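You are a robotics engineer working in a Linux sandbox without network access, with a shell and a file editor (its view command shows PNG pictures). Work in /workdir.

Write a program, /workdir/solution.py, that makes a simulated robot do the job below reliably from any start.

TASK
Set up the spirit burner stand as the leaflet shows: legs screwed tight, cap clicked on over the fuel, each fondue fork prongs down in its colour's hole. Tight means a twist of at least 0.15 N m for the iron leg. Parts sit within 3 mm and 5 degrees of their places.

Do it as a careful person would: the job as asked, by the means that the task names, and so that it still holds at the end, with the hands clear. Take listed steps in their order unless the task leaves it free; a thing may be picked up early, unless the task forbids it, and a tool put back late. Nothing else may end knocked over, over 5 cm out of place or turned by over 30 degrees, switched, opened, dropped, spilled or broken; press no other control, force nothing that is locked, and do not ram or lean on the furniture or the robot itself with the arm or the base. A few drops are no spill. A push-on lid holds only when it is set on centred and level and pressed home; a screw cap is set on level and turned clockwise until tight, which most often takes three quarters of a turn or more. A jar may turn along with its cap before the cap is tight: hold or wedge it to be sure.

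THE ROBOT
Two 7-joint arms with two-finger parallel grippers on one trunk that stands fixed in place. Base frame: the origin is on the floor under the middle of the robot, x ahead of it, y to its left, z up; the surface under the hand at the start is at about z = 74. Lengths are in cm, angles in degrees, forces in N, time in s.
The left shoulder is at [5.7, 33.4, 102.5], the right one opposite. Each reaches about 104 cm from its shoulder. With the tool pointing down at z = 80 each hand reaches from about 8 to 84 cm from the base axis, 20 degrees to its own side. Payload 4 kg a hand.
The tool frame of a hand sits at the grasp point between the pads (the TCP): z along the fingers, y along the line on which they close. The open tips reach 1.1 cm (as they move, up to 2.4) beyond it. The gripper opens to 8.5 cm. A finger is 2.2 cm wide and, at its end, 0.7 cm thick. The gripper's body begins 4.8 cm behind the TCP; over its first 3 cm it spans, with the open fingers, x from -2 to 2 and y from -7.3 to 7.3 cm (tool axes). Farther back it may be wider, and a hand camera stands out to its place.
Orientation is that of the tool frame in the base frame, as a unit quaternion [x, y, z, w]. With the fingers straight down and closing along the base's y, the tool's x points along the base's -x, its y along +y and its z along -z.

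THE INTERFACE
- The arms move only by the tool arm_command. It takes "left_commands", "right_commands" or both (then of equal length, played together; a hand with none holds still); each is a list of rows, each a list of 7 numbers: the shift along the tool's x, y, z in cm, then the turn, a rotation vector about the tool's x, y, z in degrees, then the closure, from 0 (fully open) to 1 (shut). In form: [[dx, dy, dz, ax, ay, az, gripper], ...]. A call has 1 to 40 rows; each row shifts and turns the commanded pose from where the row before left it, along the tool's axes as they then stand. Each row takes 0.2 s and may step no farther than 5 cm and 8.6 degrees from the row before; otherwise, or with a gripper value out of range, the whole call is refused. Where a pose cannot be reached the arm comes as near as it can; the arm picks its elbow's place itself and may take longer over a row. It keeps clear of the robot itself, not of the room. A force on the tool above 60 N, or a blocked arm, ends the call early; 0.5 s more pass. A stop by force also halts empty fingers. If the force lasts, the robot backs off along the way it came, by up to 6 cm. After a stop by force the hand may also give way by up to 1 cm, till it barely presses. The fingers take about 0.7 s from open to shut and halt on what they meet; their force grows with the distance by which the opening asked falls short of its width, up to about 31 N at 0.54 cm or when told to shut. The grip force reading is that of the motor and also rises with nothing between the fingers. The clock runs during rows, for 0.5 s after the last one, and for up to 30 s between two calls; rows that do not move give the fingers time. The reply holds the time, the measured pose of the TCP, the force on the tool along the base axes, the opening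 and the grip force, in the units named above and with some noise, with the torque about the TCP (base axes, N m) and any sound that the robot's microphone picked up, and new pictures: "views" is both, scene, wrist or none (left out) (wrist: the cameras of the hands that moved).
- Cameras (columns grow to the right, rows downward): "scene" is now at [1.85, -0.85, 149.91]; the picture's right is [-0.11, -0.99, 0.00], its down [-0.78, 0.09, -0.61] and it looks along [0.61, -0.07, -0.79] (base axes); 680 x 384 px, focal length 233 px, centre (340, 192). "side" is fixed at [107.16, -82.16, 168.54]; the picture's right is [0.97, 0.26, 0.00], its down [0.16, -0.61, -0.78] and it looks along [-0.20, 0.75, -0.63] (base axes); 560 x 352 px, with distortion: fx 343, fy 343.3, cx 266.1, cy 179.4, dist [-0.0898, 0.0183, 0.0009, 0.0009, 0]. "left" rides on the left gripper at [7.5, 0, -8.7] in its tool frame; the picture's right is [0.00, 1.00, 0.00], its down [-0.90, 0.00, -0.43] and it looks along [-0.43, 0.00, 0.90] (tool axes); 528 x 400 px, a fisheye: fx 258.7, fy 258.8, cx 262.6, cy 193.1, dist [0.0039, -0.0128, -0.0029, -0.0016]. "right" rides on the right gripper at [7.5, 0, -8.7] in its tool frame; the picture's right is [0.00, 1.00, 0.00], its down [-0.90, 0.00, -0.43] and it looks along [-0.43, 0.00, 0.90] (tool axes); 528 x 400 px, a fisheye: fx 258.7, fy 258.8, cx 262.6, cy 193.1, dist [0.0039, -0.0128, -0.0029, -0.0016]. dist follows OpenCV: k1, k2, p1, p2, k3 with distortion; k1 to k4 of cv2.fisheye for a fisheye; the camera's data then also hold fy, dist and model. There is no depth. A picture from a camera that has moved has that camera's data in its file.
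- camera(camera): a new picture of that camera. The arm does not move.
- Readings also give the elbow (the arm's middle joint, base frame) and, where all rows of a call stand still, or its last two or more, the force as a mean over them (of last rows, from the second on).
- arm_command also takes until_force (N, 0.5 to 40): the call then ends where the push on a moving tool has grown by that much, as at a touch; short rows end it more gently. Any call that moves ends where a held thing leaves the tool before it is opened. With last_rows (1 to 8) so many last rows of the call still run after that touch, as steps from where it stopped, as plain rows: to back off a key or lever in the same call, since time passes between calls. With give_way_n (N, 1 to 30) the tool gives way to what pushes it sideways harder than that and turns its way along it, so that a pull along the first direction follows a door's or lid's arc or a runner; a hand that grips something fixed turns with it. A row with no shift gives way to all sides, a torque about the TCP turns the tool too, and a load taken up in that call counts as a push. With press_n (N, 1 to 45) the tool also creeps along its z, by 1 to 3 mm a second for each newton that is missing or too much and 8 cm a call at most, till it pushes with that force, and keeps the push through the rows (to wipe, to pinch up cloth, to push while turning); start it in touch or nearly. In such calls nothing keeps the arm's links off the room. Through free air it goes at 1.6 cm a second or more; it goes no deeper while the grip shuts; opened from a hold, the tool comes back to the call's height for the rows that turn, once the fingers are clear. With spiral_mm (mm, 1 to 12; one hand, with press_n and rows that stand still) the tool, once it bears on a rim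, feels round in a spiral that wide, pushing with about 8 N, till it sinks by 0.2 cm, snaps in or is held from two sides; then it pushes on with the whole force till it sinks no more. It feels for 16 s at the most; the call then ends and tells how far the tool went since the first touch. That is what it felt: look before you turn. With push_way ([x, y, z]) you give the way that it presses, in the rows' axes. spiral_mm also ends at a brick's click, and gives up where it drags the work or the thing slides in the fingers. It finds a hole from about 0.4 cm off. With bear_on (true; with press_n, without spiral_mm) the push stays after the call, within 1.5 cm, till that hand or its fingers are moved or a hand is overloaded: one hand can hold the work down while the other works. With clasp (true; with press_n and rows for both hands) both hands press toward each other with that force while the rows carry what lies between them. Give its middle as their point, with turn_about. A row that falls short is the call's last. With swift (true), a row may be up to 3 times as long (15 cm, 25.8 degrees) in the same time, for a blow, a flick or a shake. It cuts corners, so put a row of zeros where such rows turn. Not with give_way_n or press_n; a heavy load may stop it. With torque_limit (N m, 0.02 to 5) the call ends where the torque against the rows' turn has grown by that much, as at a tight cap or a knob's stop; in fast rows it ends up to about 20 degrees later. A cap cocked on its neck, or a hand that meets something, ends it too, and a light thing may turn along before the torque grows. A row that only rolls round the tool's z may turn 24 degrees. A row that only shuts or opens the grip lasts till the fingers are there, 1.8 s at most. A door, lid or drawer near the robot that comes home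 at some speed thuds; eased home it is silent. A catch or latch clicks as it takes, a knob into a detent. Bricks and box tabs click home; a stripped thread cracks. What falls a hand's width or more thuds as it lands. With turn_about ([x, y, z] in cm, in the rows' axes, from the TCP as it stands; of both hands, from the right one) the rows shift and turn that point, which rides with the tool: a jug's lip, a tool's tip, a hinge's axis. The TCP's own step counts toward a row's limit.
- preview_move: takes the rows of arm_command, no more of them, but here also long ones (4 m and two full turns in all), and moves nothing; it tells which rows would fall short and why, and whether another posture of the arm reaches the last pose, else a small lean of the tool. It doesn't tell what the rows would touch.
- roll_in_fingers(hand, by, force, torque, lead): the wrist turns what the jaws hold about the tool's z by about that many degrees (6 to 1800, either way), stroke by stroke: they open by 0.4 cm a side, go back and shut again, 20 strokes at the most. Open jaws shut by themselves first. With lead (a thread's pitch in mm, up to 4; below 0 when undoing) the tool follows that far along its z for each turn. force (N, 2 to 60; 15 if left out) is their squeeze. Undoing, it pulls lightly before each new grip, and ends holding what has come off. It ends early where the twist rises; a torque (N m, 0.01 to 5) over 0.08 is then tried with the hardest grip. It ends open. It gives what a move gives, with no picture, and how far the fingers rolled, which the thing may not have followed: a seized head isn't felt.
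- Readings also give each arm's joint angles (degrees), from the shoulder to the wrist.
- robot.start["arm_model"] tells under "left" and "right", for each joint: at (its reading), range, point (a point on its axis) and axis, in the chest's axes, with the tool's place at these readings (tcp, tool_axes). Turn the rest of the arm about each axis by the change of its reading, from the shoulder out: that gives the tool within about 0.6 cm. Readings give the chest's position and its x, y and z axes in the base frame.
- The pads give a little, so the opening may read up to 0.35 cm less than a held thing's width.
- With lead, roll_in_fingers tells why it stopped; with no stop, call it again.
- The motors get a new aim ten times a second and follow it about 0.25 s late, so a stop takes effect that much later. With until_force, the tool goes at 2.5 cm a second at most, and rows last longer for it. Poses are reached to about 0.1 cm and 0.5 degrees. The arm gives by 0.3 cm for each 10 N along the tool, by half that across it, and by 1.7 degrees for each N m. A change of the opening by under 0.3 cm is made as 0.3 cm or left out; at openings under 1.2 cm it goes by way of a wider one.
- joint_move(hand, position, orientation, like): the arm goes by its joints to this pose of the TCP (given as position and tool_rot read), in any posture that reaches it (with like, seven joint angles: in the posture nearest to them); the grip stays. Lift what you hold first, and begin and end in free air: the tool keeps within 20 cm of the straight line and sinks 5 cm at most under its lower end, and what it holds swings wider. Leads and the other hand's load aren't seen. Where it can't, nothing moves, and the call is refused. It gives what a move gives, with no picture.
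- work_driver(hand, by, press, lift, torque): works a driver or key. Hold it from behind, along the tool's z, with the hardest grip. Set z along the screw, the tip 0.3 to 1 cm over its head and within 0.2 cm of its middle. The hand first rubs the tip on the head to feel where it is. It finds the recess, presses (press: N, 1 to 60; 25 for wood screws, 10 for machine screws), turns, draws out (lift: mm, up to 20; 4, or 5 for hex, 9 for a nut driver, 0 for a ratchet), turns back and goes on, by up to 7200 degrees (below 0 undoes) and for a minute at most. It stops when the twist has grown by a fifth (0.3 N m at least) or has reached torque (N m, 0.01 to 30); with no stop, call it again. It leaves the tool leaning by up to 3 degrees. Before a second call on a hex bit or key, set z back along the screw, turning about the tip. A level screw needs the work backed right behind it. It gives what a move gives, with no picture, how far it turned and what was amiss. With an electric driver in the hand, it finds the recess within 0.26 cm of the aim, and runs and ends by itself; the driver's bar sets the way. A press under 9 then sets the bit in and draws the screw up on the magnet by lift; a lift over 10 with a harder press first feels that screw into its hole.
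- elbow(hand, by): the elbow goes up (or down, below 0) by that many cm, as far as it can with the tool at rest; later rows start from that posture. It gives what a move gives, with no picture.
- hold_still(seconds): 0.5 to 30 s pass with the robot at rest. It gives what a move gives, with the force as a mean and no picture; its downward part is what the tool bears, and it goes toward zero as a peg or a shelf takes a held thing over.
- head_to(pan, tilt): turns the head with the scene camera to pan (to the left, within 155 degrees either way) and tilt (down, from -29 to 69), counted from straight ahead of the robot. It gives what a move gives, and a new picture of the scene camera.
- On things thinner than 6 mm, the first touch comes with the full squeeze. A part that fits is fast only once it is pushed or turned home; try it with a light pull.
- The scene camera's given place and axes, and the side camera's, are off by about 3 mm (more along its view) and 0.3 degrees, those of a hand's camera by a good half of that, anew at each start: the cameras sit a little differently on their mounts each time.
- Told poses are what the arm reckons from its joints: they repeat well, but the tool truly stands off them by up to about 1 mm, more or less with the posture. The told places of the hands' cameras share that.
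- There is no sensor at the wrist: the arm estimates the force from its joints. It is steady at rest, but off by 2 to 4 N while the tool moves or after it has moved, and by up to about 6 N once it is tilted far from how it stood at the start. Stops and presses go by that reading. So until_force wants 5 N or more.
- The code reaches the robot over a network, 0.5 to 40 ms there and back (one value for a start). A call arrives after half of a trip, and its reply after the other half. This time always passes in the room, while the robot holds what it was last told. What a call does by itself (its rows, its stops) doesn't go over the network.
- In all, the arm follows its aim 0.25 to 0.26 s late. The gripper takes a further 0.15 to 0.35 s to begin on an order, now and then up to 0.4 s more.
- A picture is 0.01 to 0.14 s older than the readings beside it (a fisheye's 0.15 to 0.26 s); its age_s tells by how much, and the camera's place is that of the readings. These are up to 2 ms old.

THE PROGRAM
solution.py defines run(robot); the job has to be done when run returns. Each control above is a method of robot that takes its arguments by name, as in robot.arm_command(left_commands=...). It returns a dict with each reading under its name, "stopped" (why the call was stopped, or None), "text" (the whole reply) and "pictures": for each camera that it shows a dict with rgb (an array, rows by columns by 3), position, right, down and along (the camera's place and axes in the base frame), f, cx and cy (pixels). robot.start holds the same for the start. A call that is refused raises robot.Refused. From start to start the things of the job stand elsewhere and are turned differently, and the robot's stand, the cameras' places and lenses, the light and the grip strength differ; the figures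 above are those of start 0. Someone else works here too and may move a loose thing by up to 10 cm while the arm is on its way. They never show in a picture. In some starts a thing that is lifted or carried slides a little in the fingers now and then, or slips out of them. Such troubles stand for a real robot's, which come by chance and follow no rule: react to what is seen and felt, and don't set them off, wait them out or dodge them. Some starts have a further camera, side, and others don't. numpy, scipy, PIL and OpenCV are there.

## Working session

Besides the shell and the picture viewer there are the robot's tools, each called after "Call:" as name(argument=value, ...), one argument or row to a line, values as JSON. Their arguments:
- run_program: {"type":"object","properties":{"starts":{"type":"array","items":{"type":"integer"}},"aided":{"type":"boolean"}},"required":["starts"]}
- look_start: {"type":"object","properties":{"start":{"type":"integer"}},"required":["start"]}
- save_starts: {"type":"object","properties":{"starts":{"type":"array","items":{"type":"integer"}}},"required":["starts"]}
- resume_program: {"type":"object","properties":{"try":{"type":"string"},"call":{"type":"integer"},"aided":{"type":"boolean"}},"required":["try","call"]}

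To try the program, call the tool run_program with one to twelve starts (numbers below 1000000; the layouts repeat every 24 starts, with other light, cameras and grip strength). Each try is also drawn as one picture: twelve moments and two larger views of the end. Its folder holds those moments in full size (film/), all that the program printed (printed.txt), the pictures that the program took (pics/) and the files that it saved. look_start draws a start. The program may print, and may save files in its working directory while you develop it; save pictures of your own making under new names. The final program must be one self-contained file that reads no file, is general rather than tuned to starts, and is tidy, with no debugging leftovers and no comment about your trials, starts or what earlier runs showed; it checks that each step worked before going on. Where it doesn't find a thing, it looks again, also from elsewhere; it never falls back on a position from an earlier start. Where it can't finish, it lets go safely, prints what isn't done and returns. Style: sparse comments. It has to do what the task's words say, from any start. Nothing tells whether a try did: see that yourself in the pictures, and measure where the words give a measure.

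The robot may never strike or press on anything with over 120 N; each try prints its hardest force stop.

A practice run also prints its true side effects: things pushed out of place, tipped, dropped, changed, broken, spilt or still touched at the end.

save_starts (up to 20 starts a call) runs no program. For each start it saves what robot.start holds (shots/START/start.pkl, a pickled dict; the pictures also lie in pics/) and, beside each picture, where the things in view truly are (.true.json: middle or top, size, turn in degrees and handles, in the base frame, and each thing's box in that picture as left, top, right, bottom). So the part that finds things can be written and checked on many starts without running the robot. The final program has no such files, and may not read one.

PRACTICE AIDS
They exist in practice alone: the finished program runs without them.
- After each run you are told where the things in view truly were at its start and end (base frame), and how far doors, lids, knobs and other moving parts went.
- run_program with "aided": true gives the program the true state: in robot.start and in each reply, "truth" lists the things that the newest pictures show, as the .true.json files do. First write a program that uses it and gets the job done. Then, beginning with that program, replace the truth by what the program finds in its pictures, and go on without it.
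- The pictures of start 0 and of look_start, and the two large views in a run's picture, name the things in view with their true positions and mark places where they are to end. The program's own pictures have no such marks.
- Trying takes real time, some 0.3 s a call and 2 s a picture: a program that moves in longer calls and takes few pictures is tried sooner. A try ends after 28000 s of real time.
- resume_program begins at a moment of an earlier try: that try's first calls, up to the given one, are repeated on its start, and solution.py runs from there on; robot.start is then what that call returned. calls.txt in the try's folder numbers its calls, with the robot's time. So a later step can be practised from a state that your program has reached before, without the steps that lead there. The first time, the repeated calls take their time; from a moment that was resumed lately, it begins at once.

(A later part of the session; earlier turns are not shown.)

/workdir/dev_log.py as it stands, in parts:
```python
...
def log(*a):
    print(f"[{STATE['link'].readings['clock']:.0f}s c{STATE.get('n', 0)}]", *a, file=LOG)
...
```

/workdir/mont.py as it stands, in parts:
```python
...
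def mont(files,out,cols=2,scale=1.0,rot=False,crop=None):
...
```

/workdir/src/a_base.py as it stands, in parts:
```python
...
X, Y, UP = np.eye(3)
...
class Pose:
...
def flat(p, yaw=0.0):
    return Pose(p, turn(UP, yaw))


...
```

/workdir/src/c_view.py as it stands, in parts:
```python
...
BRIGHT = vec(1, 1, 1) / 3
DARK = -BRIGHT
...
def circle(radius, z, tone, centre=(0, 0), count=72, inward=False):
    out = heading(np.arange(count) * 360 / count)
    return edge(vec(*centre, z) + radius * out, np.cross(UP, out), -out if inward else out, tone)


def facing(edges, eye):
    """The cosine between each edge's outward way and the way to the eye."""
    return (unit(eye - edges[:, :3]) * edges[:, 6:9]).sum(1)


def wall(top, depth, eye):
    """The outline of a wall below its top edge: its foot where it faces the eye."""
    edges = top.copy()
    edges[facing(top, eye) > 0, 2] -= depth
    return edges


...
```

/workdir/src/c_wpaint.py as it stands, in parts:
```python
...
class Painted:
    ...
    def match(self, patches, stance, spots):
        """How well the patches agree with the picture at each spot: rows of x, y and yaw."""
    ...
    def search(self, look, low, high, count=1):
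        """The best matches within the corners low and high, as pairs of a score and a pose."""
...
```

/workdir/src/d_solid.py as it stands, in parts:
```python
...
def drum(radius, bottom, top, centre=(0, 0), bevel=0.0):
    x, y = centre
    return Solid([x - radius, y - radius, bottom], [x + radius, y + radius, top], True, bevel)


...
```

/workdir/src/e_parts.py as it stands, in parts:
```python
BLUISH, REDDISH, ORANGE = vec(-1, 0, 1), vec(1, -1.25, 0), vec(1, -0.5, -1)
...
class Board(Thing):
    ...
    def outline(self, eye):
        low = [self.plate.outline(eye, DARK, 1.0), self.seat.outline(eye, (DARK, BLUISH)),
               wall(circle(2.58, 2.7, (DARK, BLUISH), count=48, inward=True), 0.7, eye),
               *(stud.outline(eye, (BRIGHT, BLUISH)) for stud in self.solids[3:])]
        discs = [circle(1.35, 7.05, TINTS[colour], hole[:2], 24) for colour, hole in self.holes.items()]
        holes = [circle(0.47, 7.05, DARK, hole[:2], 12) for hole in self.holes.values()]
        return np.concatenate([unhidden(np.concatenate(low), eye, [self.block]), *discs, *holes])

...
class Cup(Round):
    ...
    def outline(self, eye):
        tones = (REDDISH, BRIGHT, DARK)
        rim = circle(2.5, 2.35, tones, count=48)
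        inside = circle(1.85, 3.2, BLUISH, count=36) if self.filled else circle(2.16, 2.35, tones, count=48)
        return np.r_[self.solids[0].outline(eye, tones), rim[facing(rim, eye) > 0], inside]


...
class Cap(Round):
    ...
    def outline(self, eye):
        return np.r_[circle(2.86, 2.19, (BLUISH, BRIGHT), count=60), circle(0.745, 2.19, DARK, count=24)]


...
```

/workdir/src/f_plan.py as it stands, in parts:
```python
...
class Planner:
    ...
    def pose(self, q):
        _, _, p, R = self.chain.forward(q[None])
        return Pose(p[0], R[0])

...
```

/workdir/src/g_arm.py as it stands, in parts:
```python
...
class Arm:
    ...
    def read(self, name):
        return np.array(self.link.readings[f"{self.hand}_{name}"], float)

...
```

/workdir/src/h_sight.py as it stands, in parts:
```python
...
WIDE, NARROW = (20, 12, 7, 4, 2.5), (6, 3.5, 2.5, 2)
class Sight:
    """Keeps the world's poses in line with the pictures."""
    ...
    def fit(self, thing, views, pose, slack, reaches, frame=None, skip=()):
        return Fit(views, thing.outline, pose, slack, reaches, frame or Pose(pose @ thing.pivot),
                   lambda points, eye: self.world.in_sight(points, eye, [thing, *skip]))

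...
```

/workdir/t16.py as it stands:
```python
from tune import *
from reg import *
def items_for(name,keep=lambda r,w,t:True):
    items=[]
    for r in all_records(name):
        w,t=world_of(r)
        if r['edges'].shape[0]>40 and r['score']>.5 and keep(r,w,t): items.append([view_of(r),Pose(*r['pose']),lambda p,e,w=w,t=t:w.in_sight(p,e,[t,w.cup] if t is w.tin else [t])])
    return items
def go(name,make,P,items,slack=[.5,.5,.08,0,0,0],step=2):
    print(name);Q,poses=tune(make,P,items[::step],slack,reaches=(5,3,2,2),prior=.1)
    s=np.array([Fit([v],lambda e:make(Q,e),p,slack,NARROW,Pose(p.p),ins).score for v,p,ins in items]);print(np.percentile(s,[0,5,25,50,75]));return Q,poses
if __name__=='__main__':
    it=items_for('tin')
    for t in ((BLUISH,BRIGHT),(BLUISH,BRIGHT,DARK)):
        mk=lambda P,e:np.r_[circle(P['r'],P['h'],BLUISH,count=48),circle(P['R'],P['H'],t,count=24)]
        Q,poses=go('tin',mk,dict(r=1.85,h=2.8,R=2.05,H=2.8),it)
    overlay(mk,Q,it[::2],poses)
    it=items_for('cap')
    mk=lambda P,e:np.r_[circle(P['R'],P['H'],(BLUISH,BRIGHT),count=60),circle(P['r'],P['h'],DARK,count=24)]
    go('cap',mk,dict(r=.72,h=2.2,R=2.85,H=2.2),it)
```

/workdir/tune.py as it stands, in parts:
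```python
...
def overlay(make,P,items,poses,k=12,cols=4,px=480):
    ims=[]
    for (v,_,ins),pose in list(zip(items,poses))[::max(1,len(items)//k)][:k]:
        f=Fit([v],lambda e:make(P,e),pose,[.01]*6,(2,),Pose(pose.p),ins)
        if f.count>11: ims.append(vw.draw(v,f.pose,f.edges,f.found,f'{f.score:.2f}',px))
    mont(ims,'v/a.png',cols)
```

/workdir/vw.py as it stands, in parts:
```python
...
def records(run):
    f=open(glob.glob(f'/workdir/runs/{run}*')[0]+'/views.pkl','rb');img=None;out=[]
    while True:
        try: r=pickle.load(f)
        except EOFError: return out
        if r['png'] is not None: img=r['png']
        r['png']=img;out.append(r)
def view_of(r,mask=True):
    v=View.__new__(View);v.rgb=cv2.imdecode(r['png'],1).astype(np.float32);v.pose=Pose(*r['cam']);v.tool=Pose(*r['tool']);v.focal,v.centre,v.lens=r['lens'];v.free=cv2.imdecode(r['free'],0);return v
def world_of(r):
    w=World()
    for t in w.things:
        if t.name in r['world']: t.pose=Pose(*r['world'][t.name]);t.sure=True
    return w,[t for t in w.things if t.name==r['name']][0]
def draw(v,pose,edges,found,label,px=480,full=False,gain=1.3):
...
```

View /workdir/v/a.png

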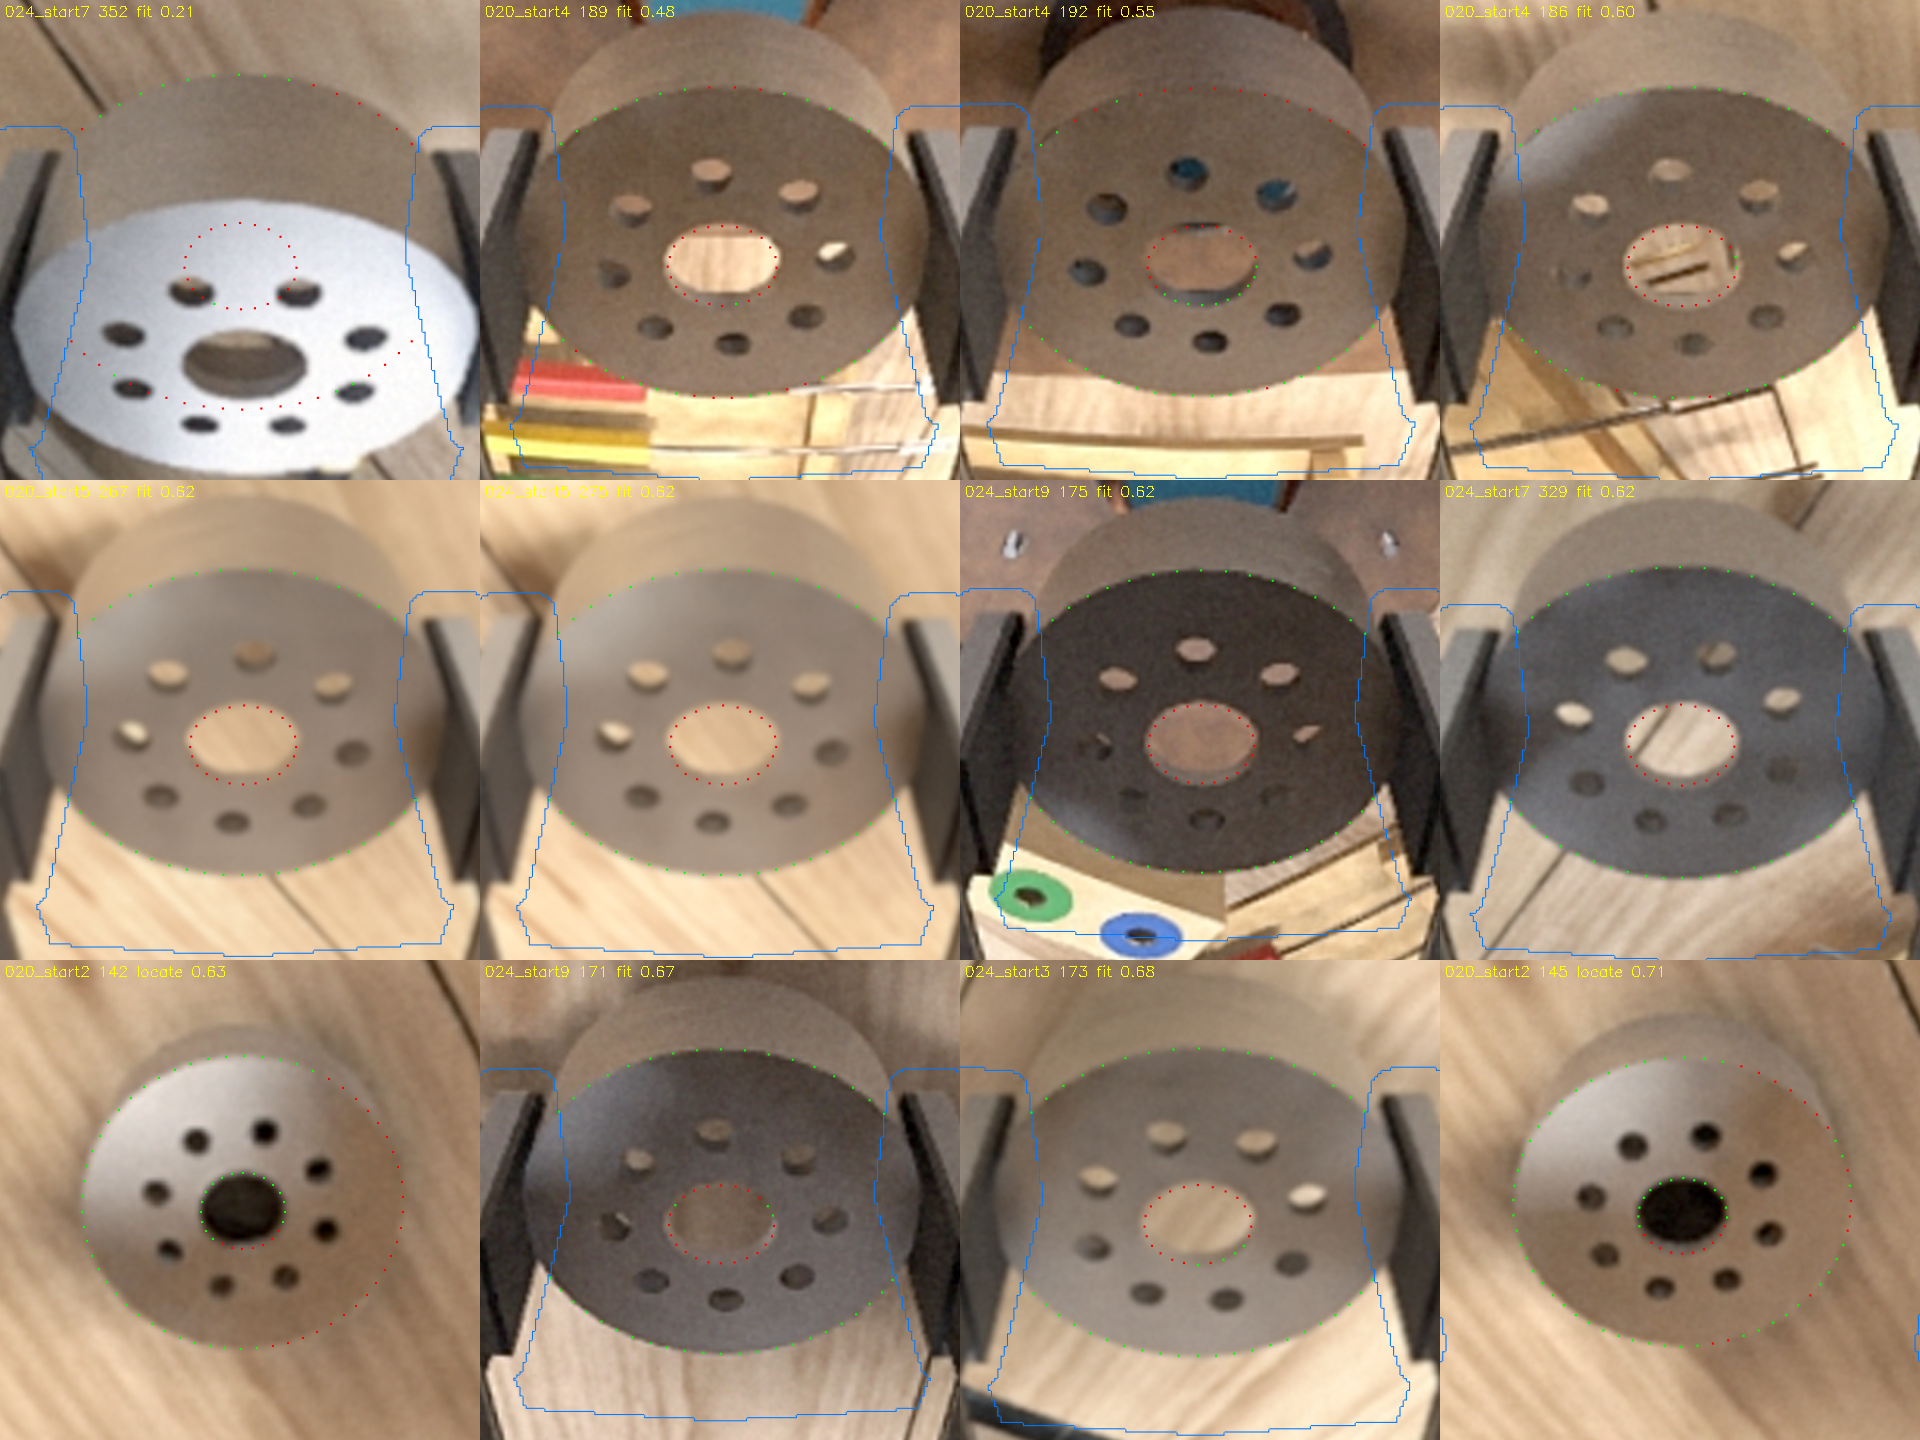

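```bash
cd /workdir && cat > t18.py <<'E'
from t16 import *
it=items_for('cap')
def mk(P,e):
    t=(BLUISH,BRIGHT,DARK)
    top=circle(P['R'],P['H'],t,count=60)
    side=drum(P['Rf'],P['z0'],P['H']).outline(e,t,.3)
    side=side[side[:,2]<P['H']-.01]
    hole=circle(P['r'],P['H'],t,count=24,inward=True)
    far=hole[facing(hole,e)>0].copy();far[:,2]-=P['d']
    return np.r_[top,side,hole[facing(hole,e)<=0],far]
P=dict(r=.745,R=2.86,Rf=2.86,H=2.19,z0=0,d=.15)
Q,poses=go('cap',mk,P,it,[.5,.5,.12,.5,.5,0])
overlay(mk,Q,it[::2],poses)
E
python t18.py
```

```text
cap
53 views score 0.906 r=0.754(0.005) R=2.852(0.011) Rf=2.853(0.012) H=2.219(0.042) z0=0.012(0.051) d=0.268(0.009)
pose mean [-0.007  0.006  0.001  0.012  0.022 -0.     0.01 ] sd [0.025 0.031 0.041 0.114 0.117 0.    0.099]
[0.744 0.834 0.878 0.909 0.935]
```

View /workdir/v/a.png

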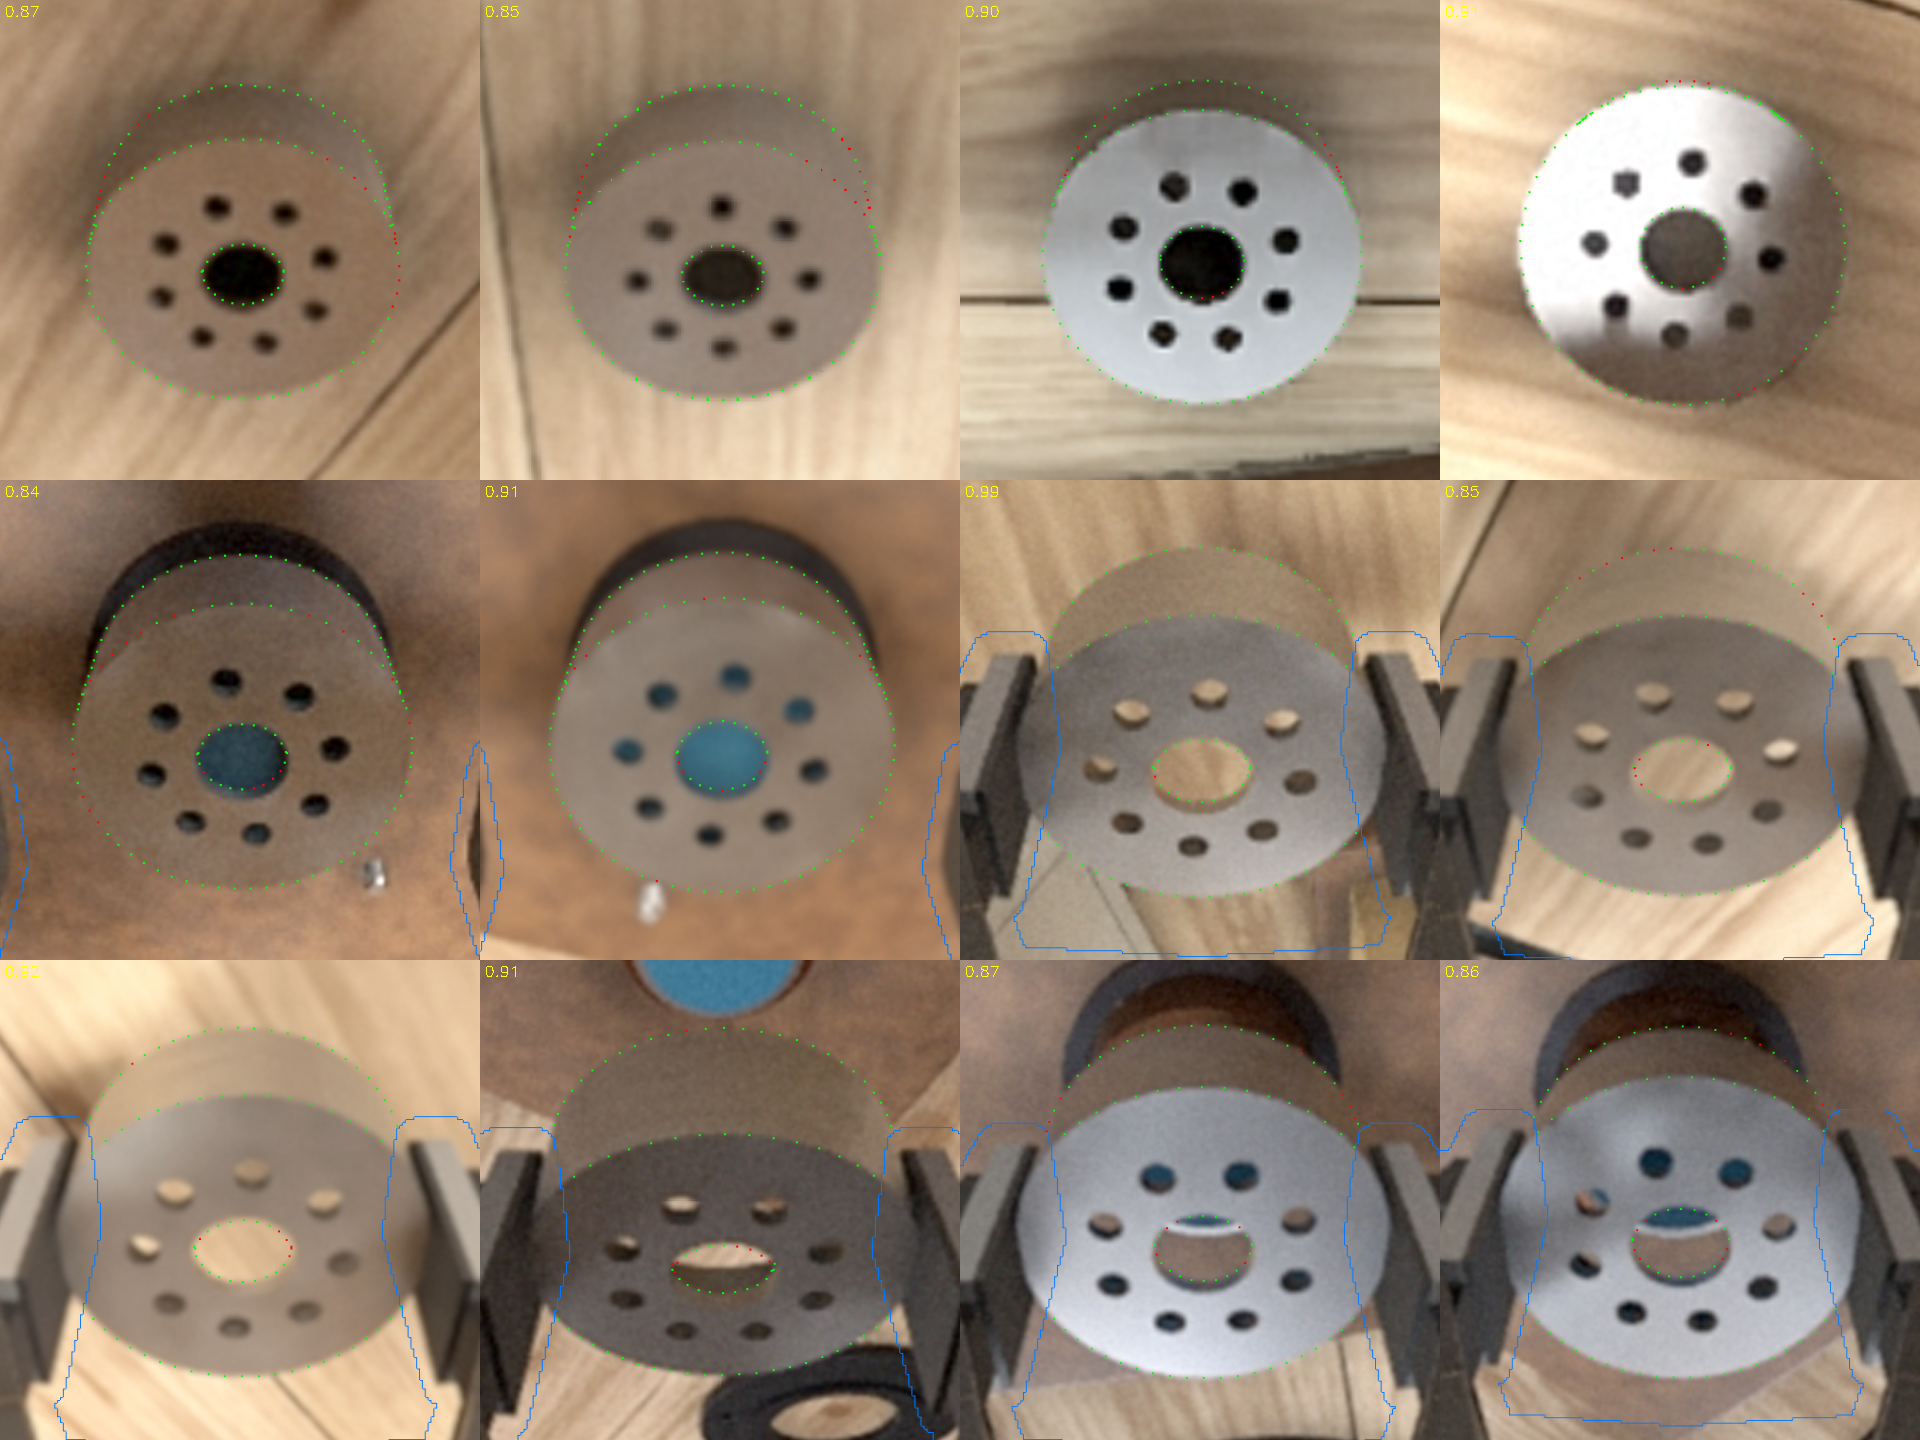

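```bash
cd /workdir && python - <<'E'
p='src/e_parts.py';s=open(p).read()
s=s.replace('''        return np.r_[circle(2.86, 2.19, (BLUISH, BRIGHT), count=60), circle(0.745, 2.19, DARK, count=24)]
''','''        tones = (BLUISH, BRIGHT, DARK)
        rim = circle(2.85, 2.2, tones, count=60)
        return np.r_[self.solids[0].outline(eye, tones), rim[facing(rim, eye) > 0],
                     wall(circle(0.755, 2.2, tones, count=24, inward=True), 0.27, eye)]
''')
open(p,'w').write(s)
E
cat > t19.py <<'E'
from vw import *
import re
for d in sorted(glob.glob('runs/02[04]_*')):
    L=open(d+'/log.txt').read().split('\n');R=records(d[5:])
    for i,l in enumerate(L):
        m=re.match(r'\[\d+s c(\d+)\]   LOWERED burner cap (\S+) off \[(.*?)\]',l)
        if not m or float(m[2])<0: continue
        n=int(m[1]);sp=[x for x in L[i:i+3] if 'since the first' in x]
        went=np.array(eval(re.search(r'touch: (\[.*?\])',sp[0])[1])) if sp else np.zeros(3)
        ns=sorted({r['n'] for r in R if r['n']<n and 'cap' in r['name'] and r['kind']=='fit'})[-2:]
        cups=[[r for r in R if r['n']==k and 'cup' in r['name']][-1] for k in ns]
        w,cup=world_of(cups[1]);cup.filled=True;S=Sight(w);old=Pose(*cups[1]['pose']) if cups[1]['score']>.5 else cup.pose
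        fc=S.fit(cup,[view_of(r) for r in cups],old,[.3,.3,0,0,0,0],(10,*NARROW),skip=[w.cap,w.tin])
        rc=[r for r in R if r['n']==ns[1] and 'cap' in r['name']][0];v=view_of(rc);oldcap=w.cap.pose
        f=S.fit(w.cap,[v],oldcap,[.15,.15,.15,2,2,0],(10,*NARROW),Pose(oldcap.p))
        T=v.tool.R.T
        print(d[5:],m[2],'went',(T@(went*[1,1,0]+np.r_[np.array(m[3].split(),float),0]))[:2].round(2),'pred',(T@((fc.pose.p-old.p-f.shift[:3])*[1,1,0]))[:2].round(2),'cup',(T@fc.shift[:3])[:2].round(2),f'{fc.score:.2f}','cup-board',(T@(fc.pose.p-w.board.pose.p))[:2].round(2),'cap',(T@f.shift[:3]).round(2),(T@f.shift[3:])[:2].round(1),f'{f.score:.2f}')
E
python t19.py
```

```text
020_start2 0.97 went [0.35 0.06] pred [-0.13 -0.02] cup [-0.06 -0.03] 0.52 cup-board [-0.34 -0.01] cap [ 0.07 -0.01 -0.06] [-0.1  0.4] 0.93
020_start3 1.05 went [-0.01 -0.14] pred [-0.2  -0.15] cup [-0.1  -0.17] 0.76 cup-board [ 0.02 -0.08] cap [ 0.1  -0.02 -0.08] [-0.3  0.4] 0.92
020_start3 0.12 went [-0.05 -0.04] pred [-0.05 -0.07] cup [-0.03 -0.06] 0.87 cup-board [0.06 0.05] cap [ 0.02  0.01 -0.05] [0.1 0.2] 0.95
020_start4 0.18 went [-0.05  0.01] pred [-0.11 -0.03] cup [-0.08 -0.02] 0.81 cup-board [0.01 0.01] cap [ 0.04  0.01 -0.05] [-0.   0.4] 0.93
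020_start5 1.01 went [-0.22  0.2 ] pred [-0.15  0.09] cup [-0.01  0.09] 0.72 cup-board [-0.04 -0.11] cap [ 0.14  0.   -0.11] [0.1 0.6] 0.95
024_start12 1.06 went [-0.   -0.22] pred [ 0.   -0.12] cup [ 0.06 -0.13] 0.73 cup-board [-0.02  0.02] cap [ 0.06 -0.01 -0.02] [-0.2 -0.1] 0.90
024_start3 1.10 went [0.25 0.07] pred [-0.13  0.02] cup [-0.08 -0.01] 0.40 cup-board [-0.33 -0.16] cap [ 0.05 -0.03 -0.08] [-0.2 -0.7] 0.93
024_start5 0.98 went [-0.02 -0.05] pred [-0.29  0.32] cup [-0.21  0.3 ] 0.45 cup-board [-0.16  0.23] cap [ 0.07 -0.02 -0.07] [-0.2  0.2] 0.97
024_start6 0.97 went [0.11 0.15] pred [-0.12 -0.01] cup [-0.07  0.  ] 0.72 cup-board [-0.34  0.  ] cap [ 0.04  0.01 -0.03] [-0.  -0.3] 0.90
024_start7 0.98 went [-0.12 -0.21] pred [-0.   -0.11] cup [-0.03 -0.1 ] 0.80 cup-board [-0.07 -0.01] cap [-0.03  0.01 -0.13] [0.1 0.6] 0.88
024_start7 0.89 went [0.39 0.09] pred [-0.15 -0.13] cup [-0.03 -0.08] 0.79 cup-board [0.11 0.07] cap [ 0.12  0.05 -0.21] [-0.3  1.3] 0.92
024_start7 1.33 went [ 0.4  -0.15] pred [ 0.16 -0.16] cup [-0.05 -0.08] 0.76 cup-board [0.1  0.02] cap [-0.21  0.08  0.08] [ 0.2 -1.6] 0.91
024_start8 1.24 went [-0.2  -0.19] pred [ 0.21 -0.61] cup [ 0.11 -0.5 ] 0.58 cup-board [ 0.58 -0.48] cap [-0.11  0.12  0.07] [-0.1 -2.1] 0.91
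024_start9 0.12 went [-0.03 -0.04] pred [-0.01 -0.  ] cup [-0.01  0.01] 0.90 cup-board [-0.05  0.08] cap [0.01 0.02 0.02] [-0.3 -0.4] 0.98
```

```bash
cd /workdir && cat > t19.py <<'E'
from vw import *
import re
ims=[]
for d in sorted(glob.glob('runs/02[04]_*')):
    L=open(d+'/log.txt').read().split('\n');R=records(d[5:])
    for i,l in enumerate(L):
        m=re.match(r'\[\d+s c(\d+)\]   LOWERED burner cap (\S+) off \[(.*?)\]',l)
        if not m or float(m[2])<0: continue
        n=int(m[1]);sp=[x for x in L[i:i+3] if 'since the first' in x]
        went=np.array(eval(re.search(r'touch: (\[.*?\])',sp[0])[1])) if sp else np.zeros(3)
        ns=sorted({r['n'] for r in R if r['n']<n and 'cap' in r['name'] and r['kind']=='fit'})[-2:]
        cups=[[r for r in R if r['n']==k and 'cup' in r['name']][-1] for k in ns]
        w,cup=world_of(cups[1]);cup.filled=True;S=Sight(w);old=Pose(*cups[1]['pose']) if cups[1]['score']>.5 else cup.pose
        V=[view_of(r) for r in cups]
        fc=S.fit(cup,V,w.board.pose@flat(2*UP),[.08,.08,0,0,0,0],NARROW,skip=[w.cap,w.tin])
        f1=S.fit(cup,V[:1],fc.pose,[.01,.01,0,0,0,0],(2,),skip=[w.cap,w.tin]);ims.append(draw(V[0],f1.pose,f1.edges,f1.found,d[5:]))
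        rc=[r for r in R if r['n']==ns[1] and 'cap' in r['name']][0];v=view_of(rc);oldcap=w.cap.pose
        f=S.fit(w.cap,[v],oldcap,[.15,.15,.15,2,2,0],(10,*NARROW),Pose(oldcap.p))
        T=v.tool.R.T
        print(d[5:],m[2],'went',(T@(went*[1,1,0]+np.r_[np.array(m[3].split(),float),0]))[:2].round(2),'pred',(T@((fc.pose.p-old.p-f.shift[:3])*[1,1,0]))[:2].round(2),f'{fc.score:.2f}','cup-board',(T@(fc.pose.p-w.board.pose.p))[:2].round(2),'cap',(T@f.shift[:3]).round(2),(T@f.shift[3:])[:2].round(1),f'{f.score:.2f}')
mont(ims[:12],'v/a.png',4)
E
python t19.py
```

```text
020_start2 0.97 went [0.35 0.06] pred [ 0.2  -0.02] 0.72 cup-board [-0.01 -0.  ] cap [ 0.07 -0.01 -0.06] [-0.1  0.4] 0.93
020_start3 1.05 went [-0.01 -0.14] pred [-0.19 -0.14] 0.75 cup-board [ 0.02 -0.07] cap [ 0.1  -0.02 -0.08] [-0.3  0.4] 0.92
020_start3 0.12 went [-0.05 -0.04] pred [-0.06 -0.07] 0.85 cup-board [0.05 0.04] cap [ 0.02  0.01 -0.05] [0.1 0.2] 0.95
020_start4 0.18 went [-0.05  0.01] pred [-0.12 -0.03] 0.80 cup-board [0.01 0.01] cap [ 0.04  0.01 -0.05] [-0.   0.4] 0.93
020_start5 1.01 went [-0.22  0.2 ] pred [-0.15  0.13] 0.68 cup-board [-0.04 -0.07] cap [ 0.14  0.   -0.11] [0.1 0.6] 0.95
024_start12 1.06 went [-0.   -0.22] pred [ 0.01 -0.12] 0.73 cup-board [-0.01  0.02] cap [ 0.06 -0.01 -0.02] [-0.2 -0.1] 0.90
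024_start3 1.10 went [0.25 0.07] pred [0.19 0.23] 0.79 cup-board [-0.    0.05] cap [ 0.05 -0.03 -0.08] [-0.2 -0.7] 0.93
024_start5 0.98 went [-0.02 -0.05] pred [-0.17  0.07] 0.74 cup-board [-0.04 -0.02] cap [ 0.07 -0.02 -0.07] [-0.2  0.2] 0.97
024_start6 0.97 went [0.11 0.15] pred [-0.14 -0.01] 0.74 cup-board [-0.36  0.  ] cap [ 0.04  0.01 -0.03] [-0.  -0.3] 0.90
024_start7 0.98 went [-0.12 -0.21] pred [ 0.03 -0.12] 0.73 cup-board [-0.04 -0.02] cap [-0.03  0.01 -0.13] [0.1 0.6] 0.88
024_start7 0.89 went [0.39 0.09] pred [-0.18 -0.16] 0.74 cup-board [0.08 0.04] cap [ 0.12  0.05 -0.21] [-0.3  1.3] 0.92
024_start7 1.33 went [ 0.4  -0.15] pred [ 0.16 -0.16] 0.77 cup-board [0.11 0.02] cap [-0.21  0.08  0.08] [ 0.2 -1.6] 0.91
024_start8 1.24 went [-0.2  -0.19] pred [-0.01 -0.14] 0.74 cup-board [ 0.36 -0.01] cap [-0.11  0.12  0.07] [-0.1 -2.1] 0.91
024_start9 0.12 went [-0.03 -0.04] pred [-0.01 -0.01] 0.83 cup-board [-0.05  0.07] cap [0.01 0.02 0.02] [-0.3 -0.4] 0.98
```

View /workdir/v/a.png

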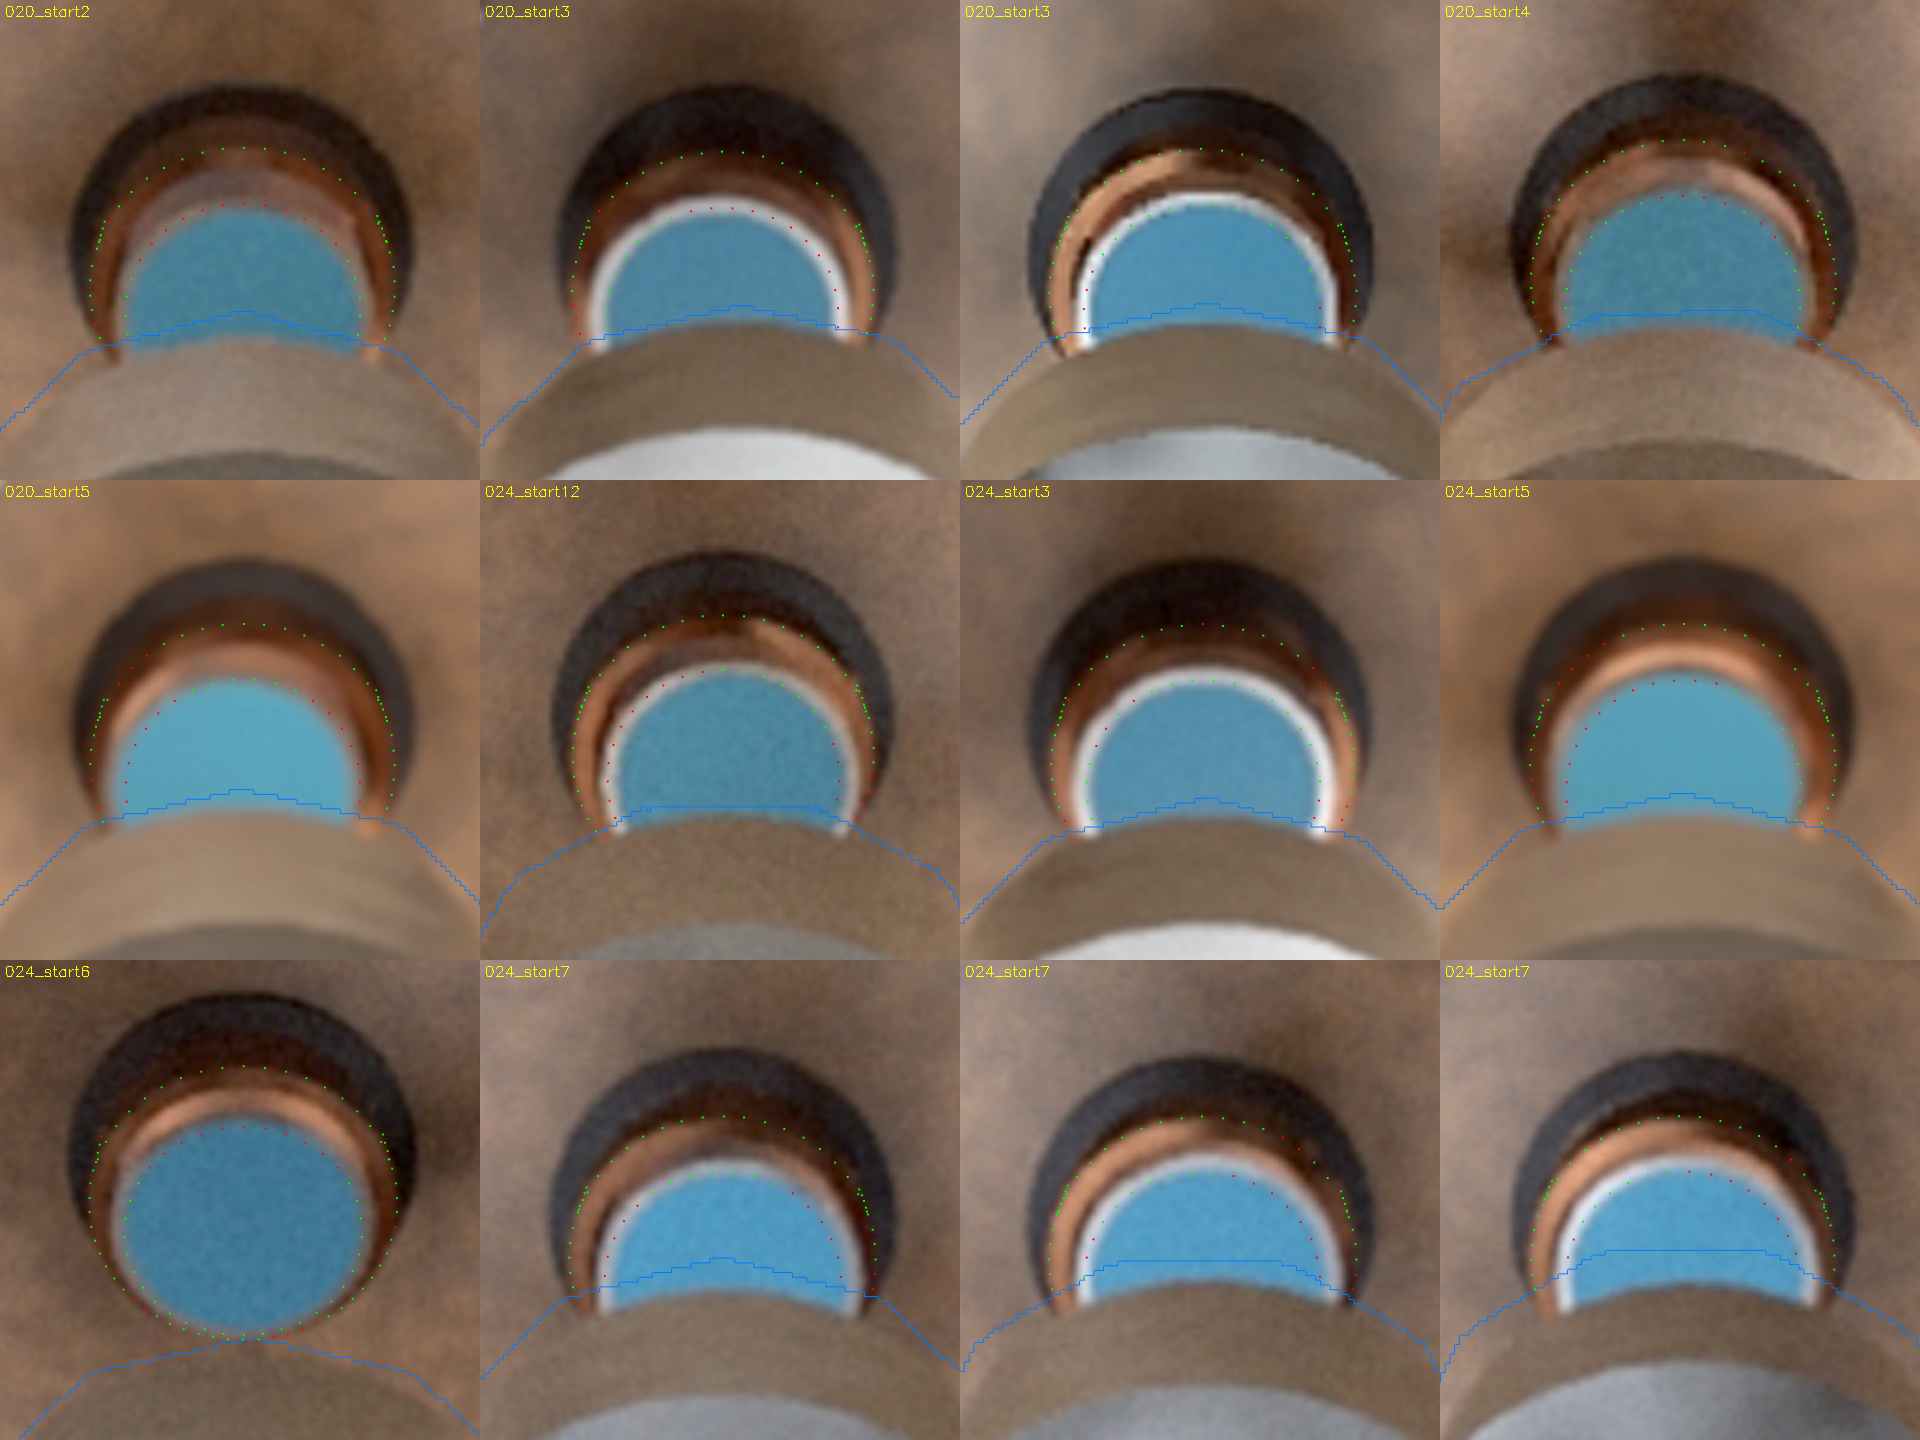

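```bash
cd /workdir && grep -B14 "LOWERED burner cap" runs/024_start6/log.txt runs/024_start8/log.txt | grep -v hand | cut -c1-200; grep -h "DONE burner" runs/02[04]*/log.txt | cut -d' ' -f3- | paste - - -
```

```text
runs/024_start6/log.txt-[280s c213]   locate burner cap True 0.88/84 at [46.39 30.68 76.2 ] by [ 0.03  0.01 -0.  ] 0.0deg
runs/024_start6/log.txt-[285s c218]   grasped 5.68
runs/024_start6/log.txt-[294s c225]     fit board aim 0.89/212 [-0.12  0.21 -0.    0.    0.   -0.15] sd [0.01 0.01 0.   0.   0.   0.08]
runs/024_start6/log.txt-[294s c225]     fit burner cup aim 0.80/100 [-0.05  0.1   0.   -0.   -0.   -0.  ] sd [0.02 0.02 0.   0.   0.   0.  ]
runs/024_start6/log.txt-[298s c228]     fit board aim 0.84/348 [ 0.01 -0.   -0.    0.    0.    0.04] sd [0.01 0.01 0.   0.   0.   0.07]
runs/024_start6/log.txt-[298s c228]     fit burner cup aim 0.71/125 [-0.01 -0.    0.    0.   -0.   -0.  ] sd [0.02 0.02 0.   0.   0.   0.  ]
runs/024_start6/log.txt:[305s c234]   LOWERED burner cap 0.97 off [-0.04  0.03] F [ 0.   0.4 -0.3]
--
runs/024_start8/log.txt-[227s c169]   locate burner cap True 0.92/84 at [ 78.17 -31.06  76.2 ] by [-0.01  0.01  0.  ] 0.0deg
runs/024_start8/log.txt-[230s c172]   locate burner cap True 0.80/84 at [ 78.15 -31.1   76.2 ] by [-0.02 -0.03  0.  ] 0.0deg
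runs/024_start8/log.txt-[235s c177]   grasped 5.61
runs/024_start8/log.txt-[244s c184]     fit board aim 0.87/147 [-0.01  0.   -0.    0.   -0.   -0.11] sd [0.02 0.02 0.   0.   0.   0.15]
runs/024_start8/log.txt-[244s c184]     fit burner cup aim 0.84/37 [-0.    0.13  0.    0.    0.   -0.  ] sd [0.04 0.03 0.   0.   0.   0.  ]
runs/024_start8/log.txt-[249s c187]     fit board aim 0.88/274 [ 0.01  0.   -0.   -0.   -0.    0.01] sd [0.01 0.02 0.   0.   0.   0.11]
runs/024_start8/log.txt-[249s c187]     fit burner cup aim 0.84/37 [-0.  0.  0. -0.  0. -0.] sd [0.04 0.03 0.   0.   0.   0.  ]
runs/024_start8/log.txt:[255s c193]   LOWERED burner cap 1.24 off [-0.   -0.06] F [-1.4  0.6  2.2]
DONE burner cup [-0.01 -0.02  2.  ] -75.0 lean 0.0	DONE burner cap [-0.06 -0.05  3.4 ] -120.0 lean 0.0	DONE burner cup [-0.03  0.03  2.  ] 75.0 lean 0.0
DONE burner cap [-0.04  0.02  3.4 ] 75.0 lean 0.0	DONE burner cup [-0.   -0.02  2.  ] -60.0 lean 0.0	DONE burner cap [-0.03 -0.09  3.4 ] -75.0 lean 0.0
DONE burner cup [0.05 0.   2.  ] 30.0 lean 0.0	DONE burner cap [0.01 0.13 3.4 ] 45.0 lean 0.0	DONE burner cup [-0.02 -0.02  2.  ] 180.0 lean 0.0
DONE burner cap [-0.01 -0.05  3.4 ] 165.0 lean 0.0	DONE burner cup [-0.01 -0.05  2.  ] 75.0 lean 0.0	DONE burner cap [ 0.11 -0.02  3.4 ] 45.0 lean 0.0
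DONE burner cup [-0.01  0.08  2.  ] 45.0 lean 0.0	DONE burner cap [0.1  0.04 3.4 ] 45.0 lean 0.0	DONE burner cup [-0.   -0.02  2.  ] -105.0 lean 0.0
DONE burner cap [ 0.01 -0.09  3.4 ] 180.0 lean 0.0	DONE burner cup [-0.03  0.02  2.  ] -45.0 lean 0.0	DONE burner cap [0.03 0.   3.4 ] -90.0 lean 0.0
DONE burner cup [-0.05 -0.05  2.  ] -30.0 lean 0.0	DONE burner cap [ 0.1  -0.04  3.4 ] 120.0 lean 0.0	DONE burner cup [-0.02  0.08  2.  ] -30.0 lean 0.0
DONE burner cap [ 0.03 -0.08  3.4 ] -60.0 lean 0.0		
```

```bash
cd /workdir && for a in "024_start5 c818" "024_start6 c647" "024_start12 c690"; do set -- $a; grep -B16 -A1 " $2\]   LOWERED" runs/$1/log.txt | grep -v locate | cut -c1-150; echo; done
```

```text
(no output)
```

```bash
cd /workdir && grep -H -B12 -A1 "LOWERED .* fork -[1-9]" runs/024_*/log.txt | grep -v "locate" | cut -c6-170
```

```text
024_start12/log.txt-[1229s c658] survey unsure: [] missing: []
024_start12/log.txt-[1229s c658] grasp red fork left cost 7.1 tilt 15 to [61.5  15.74 74.55]
024_start12/log.txt-[1248s c674]   grasped 1.07
024_start12/log.txt-[1251s c677]     fit red fork hand 0.68/79 [-0.   -0.02  0.01  0.   -0.   -0.02] sd [0.01 0.02 0.03 0.2  0.15 0.15]
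024_start12/log.txt-[1251s c677]     fit red fork hand 0.84/77 [-0.14 -0.    0.06  0.    0.16 -0.16] sd [0.11 0.02 0.13 0.49 0.67 0.17]
024_start12/log.txt-[1267s c690]     fit red fork hand 0.39/54 [ 0.    0.04  0.   -0.06  0.    0.07] sd [0.01 0.02 0.1  0.19 0.15 0.19]
024_start12/log.txt-[1267s c690]     fit red fork hand 0.55/56 [ 0.02  0.02  0.19 -0.38 -0.74  0.27] sd [0.14 0.03 0.35 0.35 7.33 0.44]
024_start12/log.txt-[1267s c690]     fit red fork hand 0.55/56 [-0.02  0.02 -0.5  -0.39  1.56  0.27] sd [0.14 0.03 0.27 0.35 7.43 0.44]
024_start12/log.txt-[1267s c690]     fit red fork hand 0.59/56 [-0.05  0.01 -1.29 -0.42  1.1   0.27] sd [0.14 0.03 0.19 0.34 7.03 0.44]
024_start12/log.txt:[1270s c691]   LOWERED red fork -3.12 off [-0.18  0.75] F [-1.8 -0.7 -0.8]

024_start5/log.txt-[1444s c787] DONE red fork [14.53 -5.13  2.05] 90.0 lean 0.0
024_start5/log.txt-[1455s c794] survey unsure: [] missing: []
024_start5/log.txt-[1455s c794] grasp yellow fork left cost 8.6 tilt 15 to [68.   33.   74.55]
024_start5/log.txt-[1474s c810]   grasped 1.08
024_start5/log.txt-[1476s c813]     fit yellow fork hand 0.84/63 [-0.    0.01 -0.12 -0.    0.01 -0.03] sd [0.01 0.01 0.04 0.2  0.15 0.16]
024_start5/log.txt-[1476s c813]     fit yellow fork hand 0.92/64 [-0.02  0.03 -0.16  0.01 -0.84 -0.3 ] sd [0.12 0.02 0.24 0.49 6.89 0.25]
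024_start5/log.txt-[1487s c818]     fit yellow fork hand 0.54/78 [-0.   -0.01 -0.12  0.    0.01  0.  ] sd [0.01 0.01 0.04 0.2  0.15 0.19]
024_start5/log.txt-[1487s c818]     fit yellow fork hand 0.71/76 [-0.01 -0.01 -0.06  0.    2.74  0.07] sd [0.11 0.02 0.12 0.49 0.75 0.31]
024_start5/log.txt:[1490s c819]   LOWERED yellow fork -5.33 off [-2.04 -0.54] F [0.  2.3 2. ]

024_start6/log.txt-[1165s c612] survey unsure: [] missing: []
024_start6/log.txt-[1165s c612] grasp red fork left cost 6.3 tilt 0 to [52.   -7.   74.55]
024_start6/log.txt-[1186s c628]   grasped 1.12
024_start6/log.txt-[1189s c631]     fit red fork hand 0.76/92 [-0.   -0.02 -0.08  0.   -0.02  0.03] sd [0.01 0.01 0.03 0.2  0.15 0.11]
024_start6/log.txt-[1189s c631]     fit red fork hand 0.85/93 [-0.17 -0.01  0.17  0.04 -1.32  0.01] sd [0.08 0.01 0.18 0.49 1.15 0.11]
024_start6/log.txt-[1212s c647]     fit red fork hand 0.19/58 [-0.    0.03  0.01  0.   -0.    0.02] sd [0.01 0.03 0.1  0.19 0.15 0.19]
024_start6/log.txt-[1212s c647]     fit red fork hand 0.38/55 [-0.05  0.11 -0.32  0.18  6.66 -0.  ] sd [0.14 0.03 0.46 0.4  5.98 0.44]
024_start6/log.txt-[1212s c647]     fit red fork hand 0.47/55 [-0.11  0.11 -1.1   0.13  8.32  0.01] sd [0.13 0.03 0.39 0.4  6.48 0.43]
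024_start6/log.txt-[1212s c647]     fit red fork hand 0.44/55 [-0.18  0.1  -2.04  0.06  4.31  0.03] sd [0.13 0.03 0.31 0.42 6.8  0.45]
024_start6/log.txt:[1214s c648]   LOWERED red fork -2.30 off [0.31 0.45] F [-0.1  2.8  1. ]

024_start6/log.txt-[1270s c690] DONE red fork [14.81 -6.82  2.05] -90.0 lean 0.0
024_start6/log.txt-[1279s c696] survey unsure: [] missing: []
024_start6/log.txt-[1279s c696] grasp yellow fork left cost 6.3 tilt 0 to [52.   -7.   74.55]
024_start6/log.txt-[1300s c712]   grasped 1.12
024_start6/log.txt-[1302s c715]     fit yellow fork hand 0.78/92 [-0.   -0.01  0.09  0.    0.03 -0.13] sd [0.01 0.01 0.03 0.2  0.14 0.12]
024_start6/log.txt-[1302s c715]     fit yellow fork hand 0.90/91 [-0.14 -0.02 -0.08 -0.01  2.68 -0.25] sd [0.09 0.01 0.18 0.49 1.07 0.14]
024_start6/log.txt-[1311s c720]     fit yellow fork hand 0.70/91 [-0.    0.01  0.02 -0.    0.02  0.05] sd [0.01 0.01 0.03 0.2  0.15 0.13]
024_start6/log.txt-[1311s c720]     fit yellow fork hand 0.70/94 [-0.1   0.01  0.2  -0.01 -0.9   0.08] sd [0.08 0.01 0.19 0.49 1.17 0.16]
024_start6/log.txt:[1314s c721]   LOWERED yellow fork -2.00 off [0.31 0.26] F [0.1 1.1 2.9]
```

```bash
cd /workdir && python vw.py 024_start12 677f 690f && cp v/a.png v/b.png && python vw.py 024_start6 631f 647f && python - <<'E'
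import cv2,numpy as np
cv2.imwrite('v/a.png',np.hstack([cv2.imread('v/b.png'),cv2.imread('v/a.png')])[:500])
E
sed -n 688,694p runs/024_start12/calls.txt | cut -c1-400
```

```text
688 1266.3 s joint_move
689 1267.3 s hold_still
690 1267.3 s camera
691 1269.7 s arm_command
692 1270.8 s arm_command
693 1272.1 s arm_command
694 1273.2 s hold_still
```

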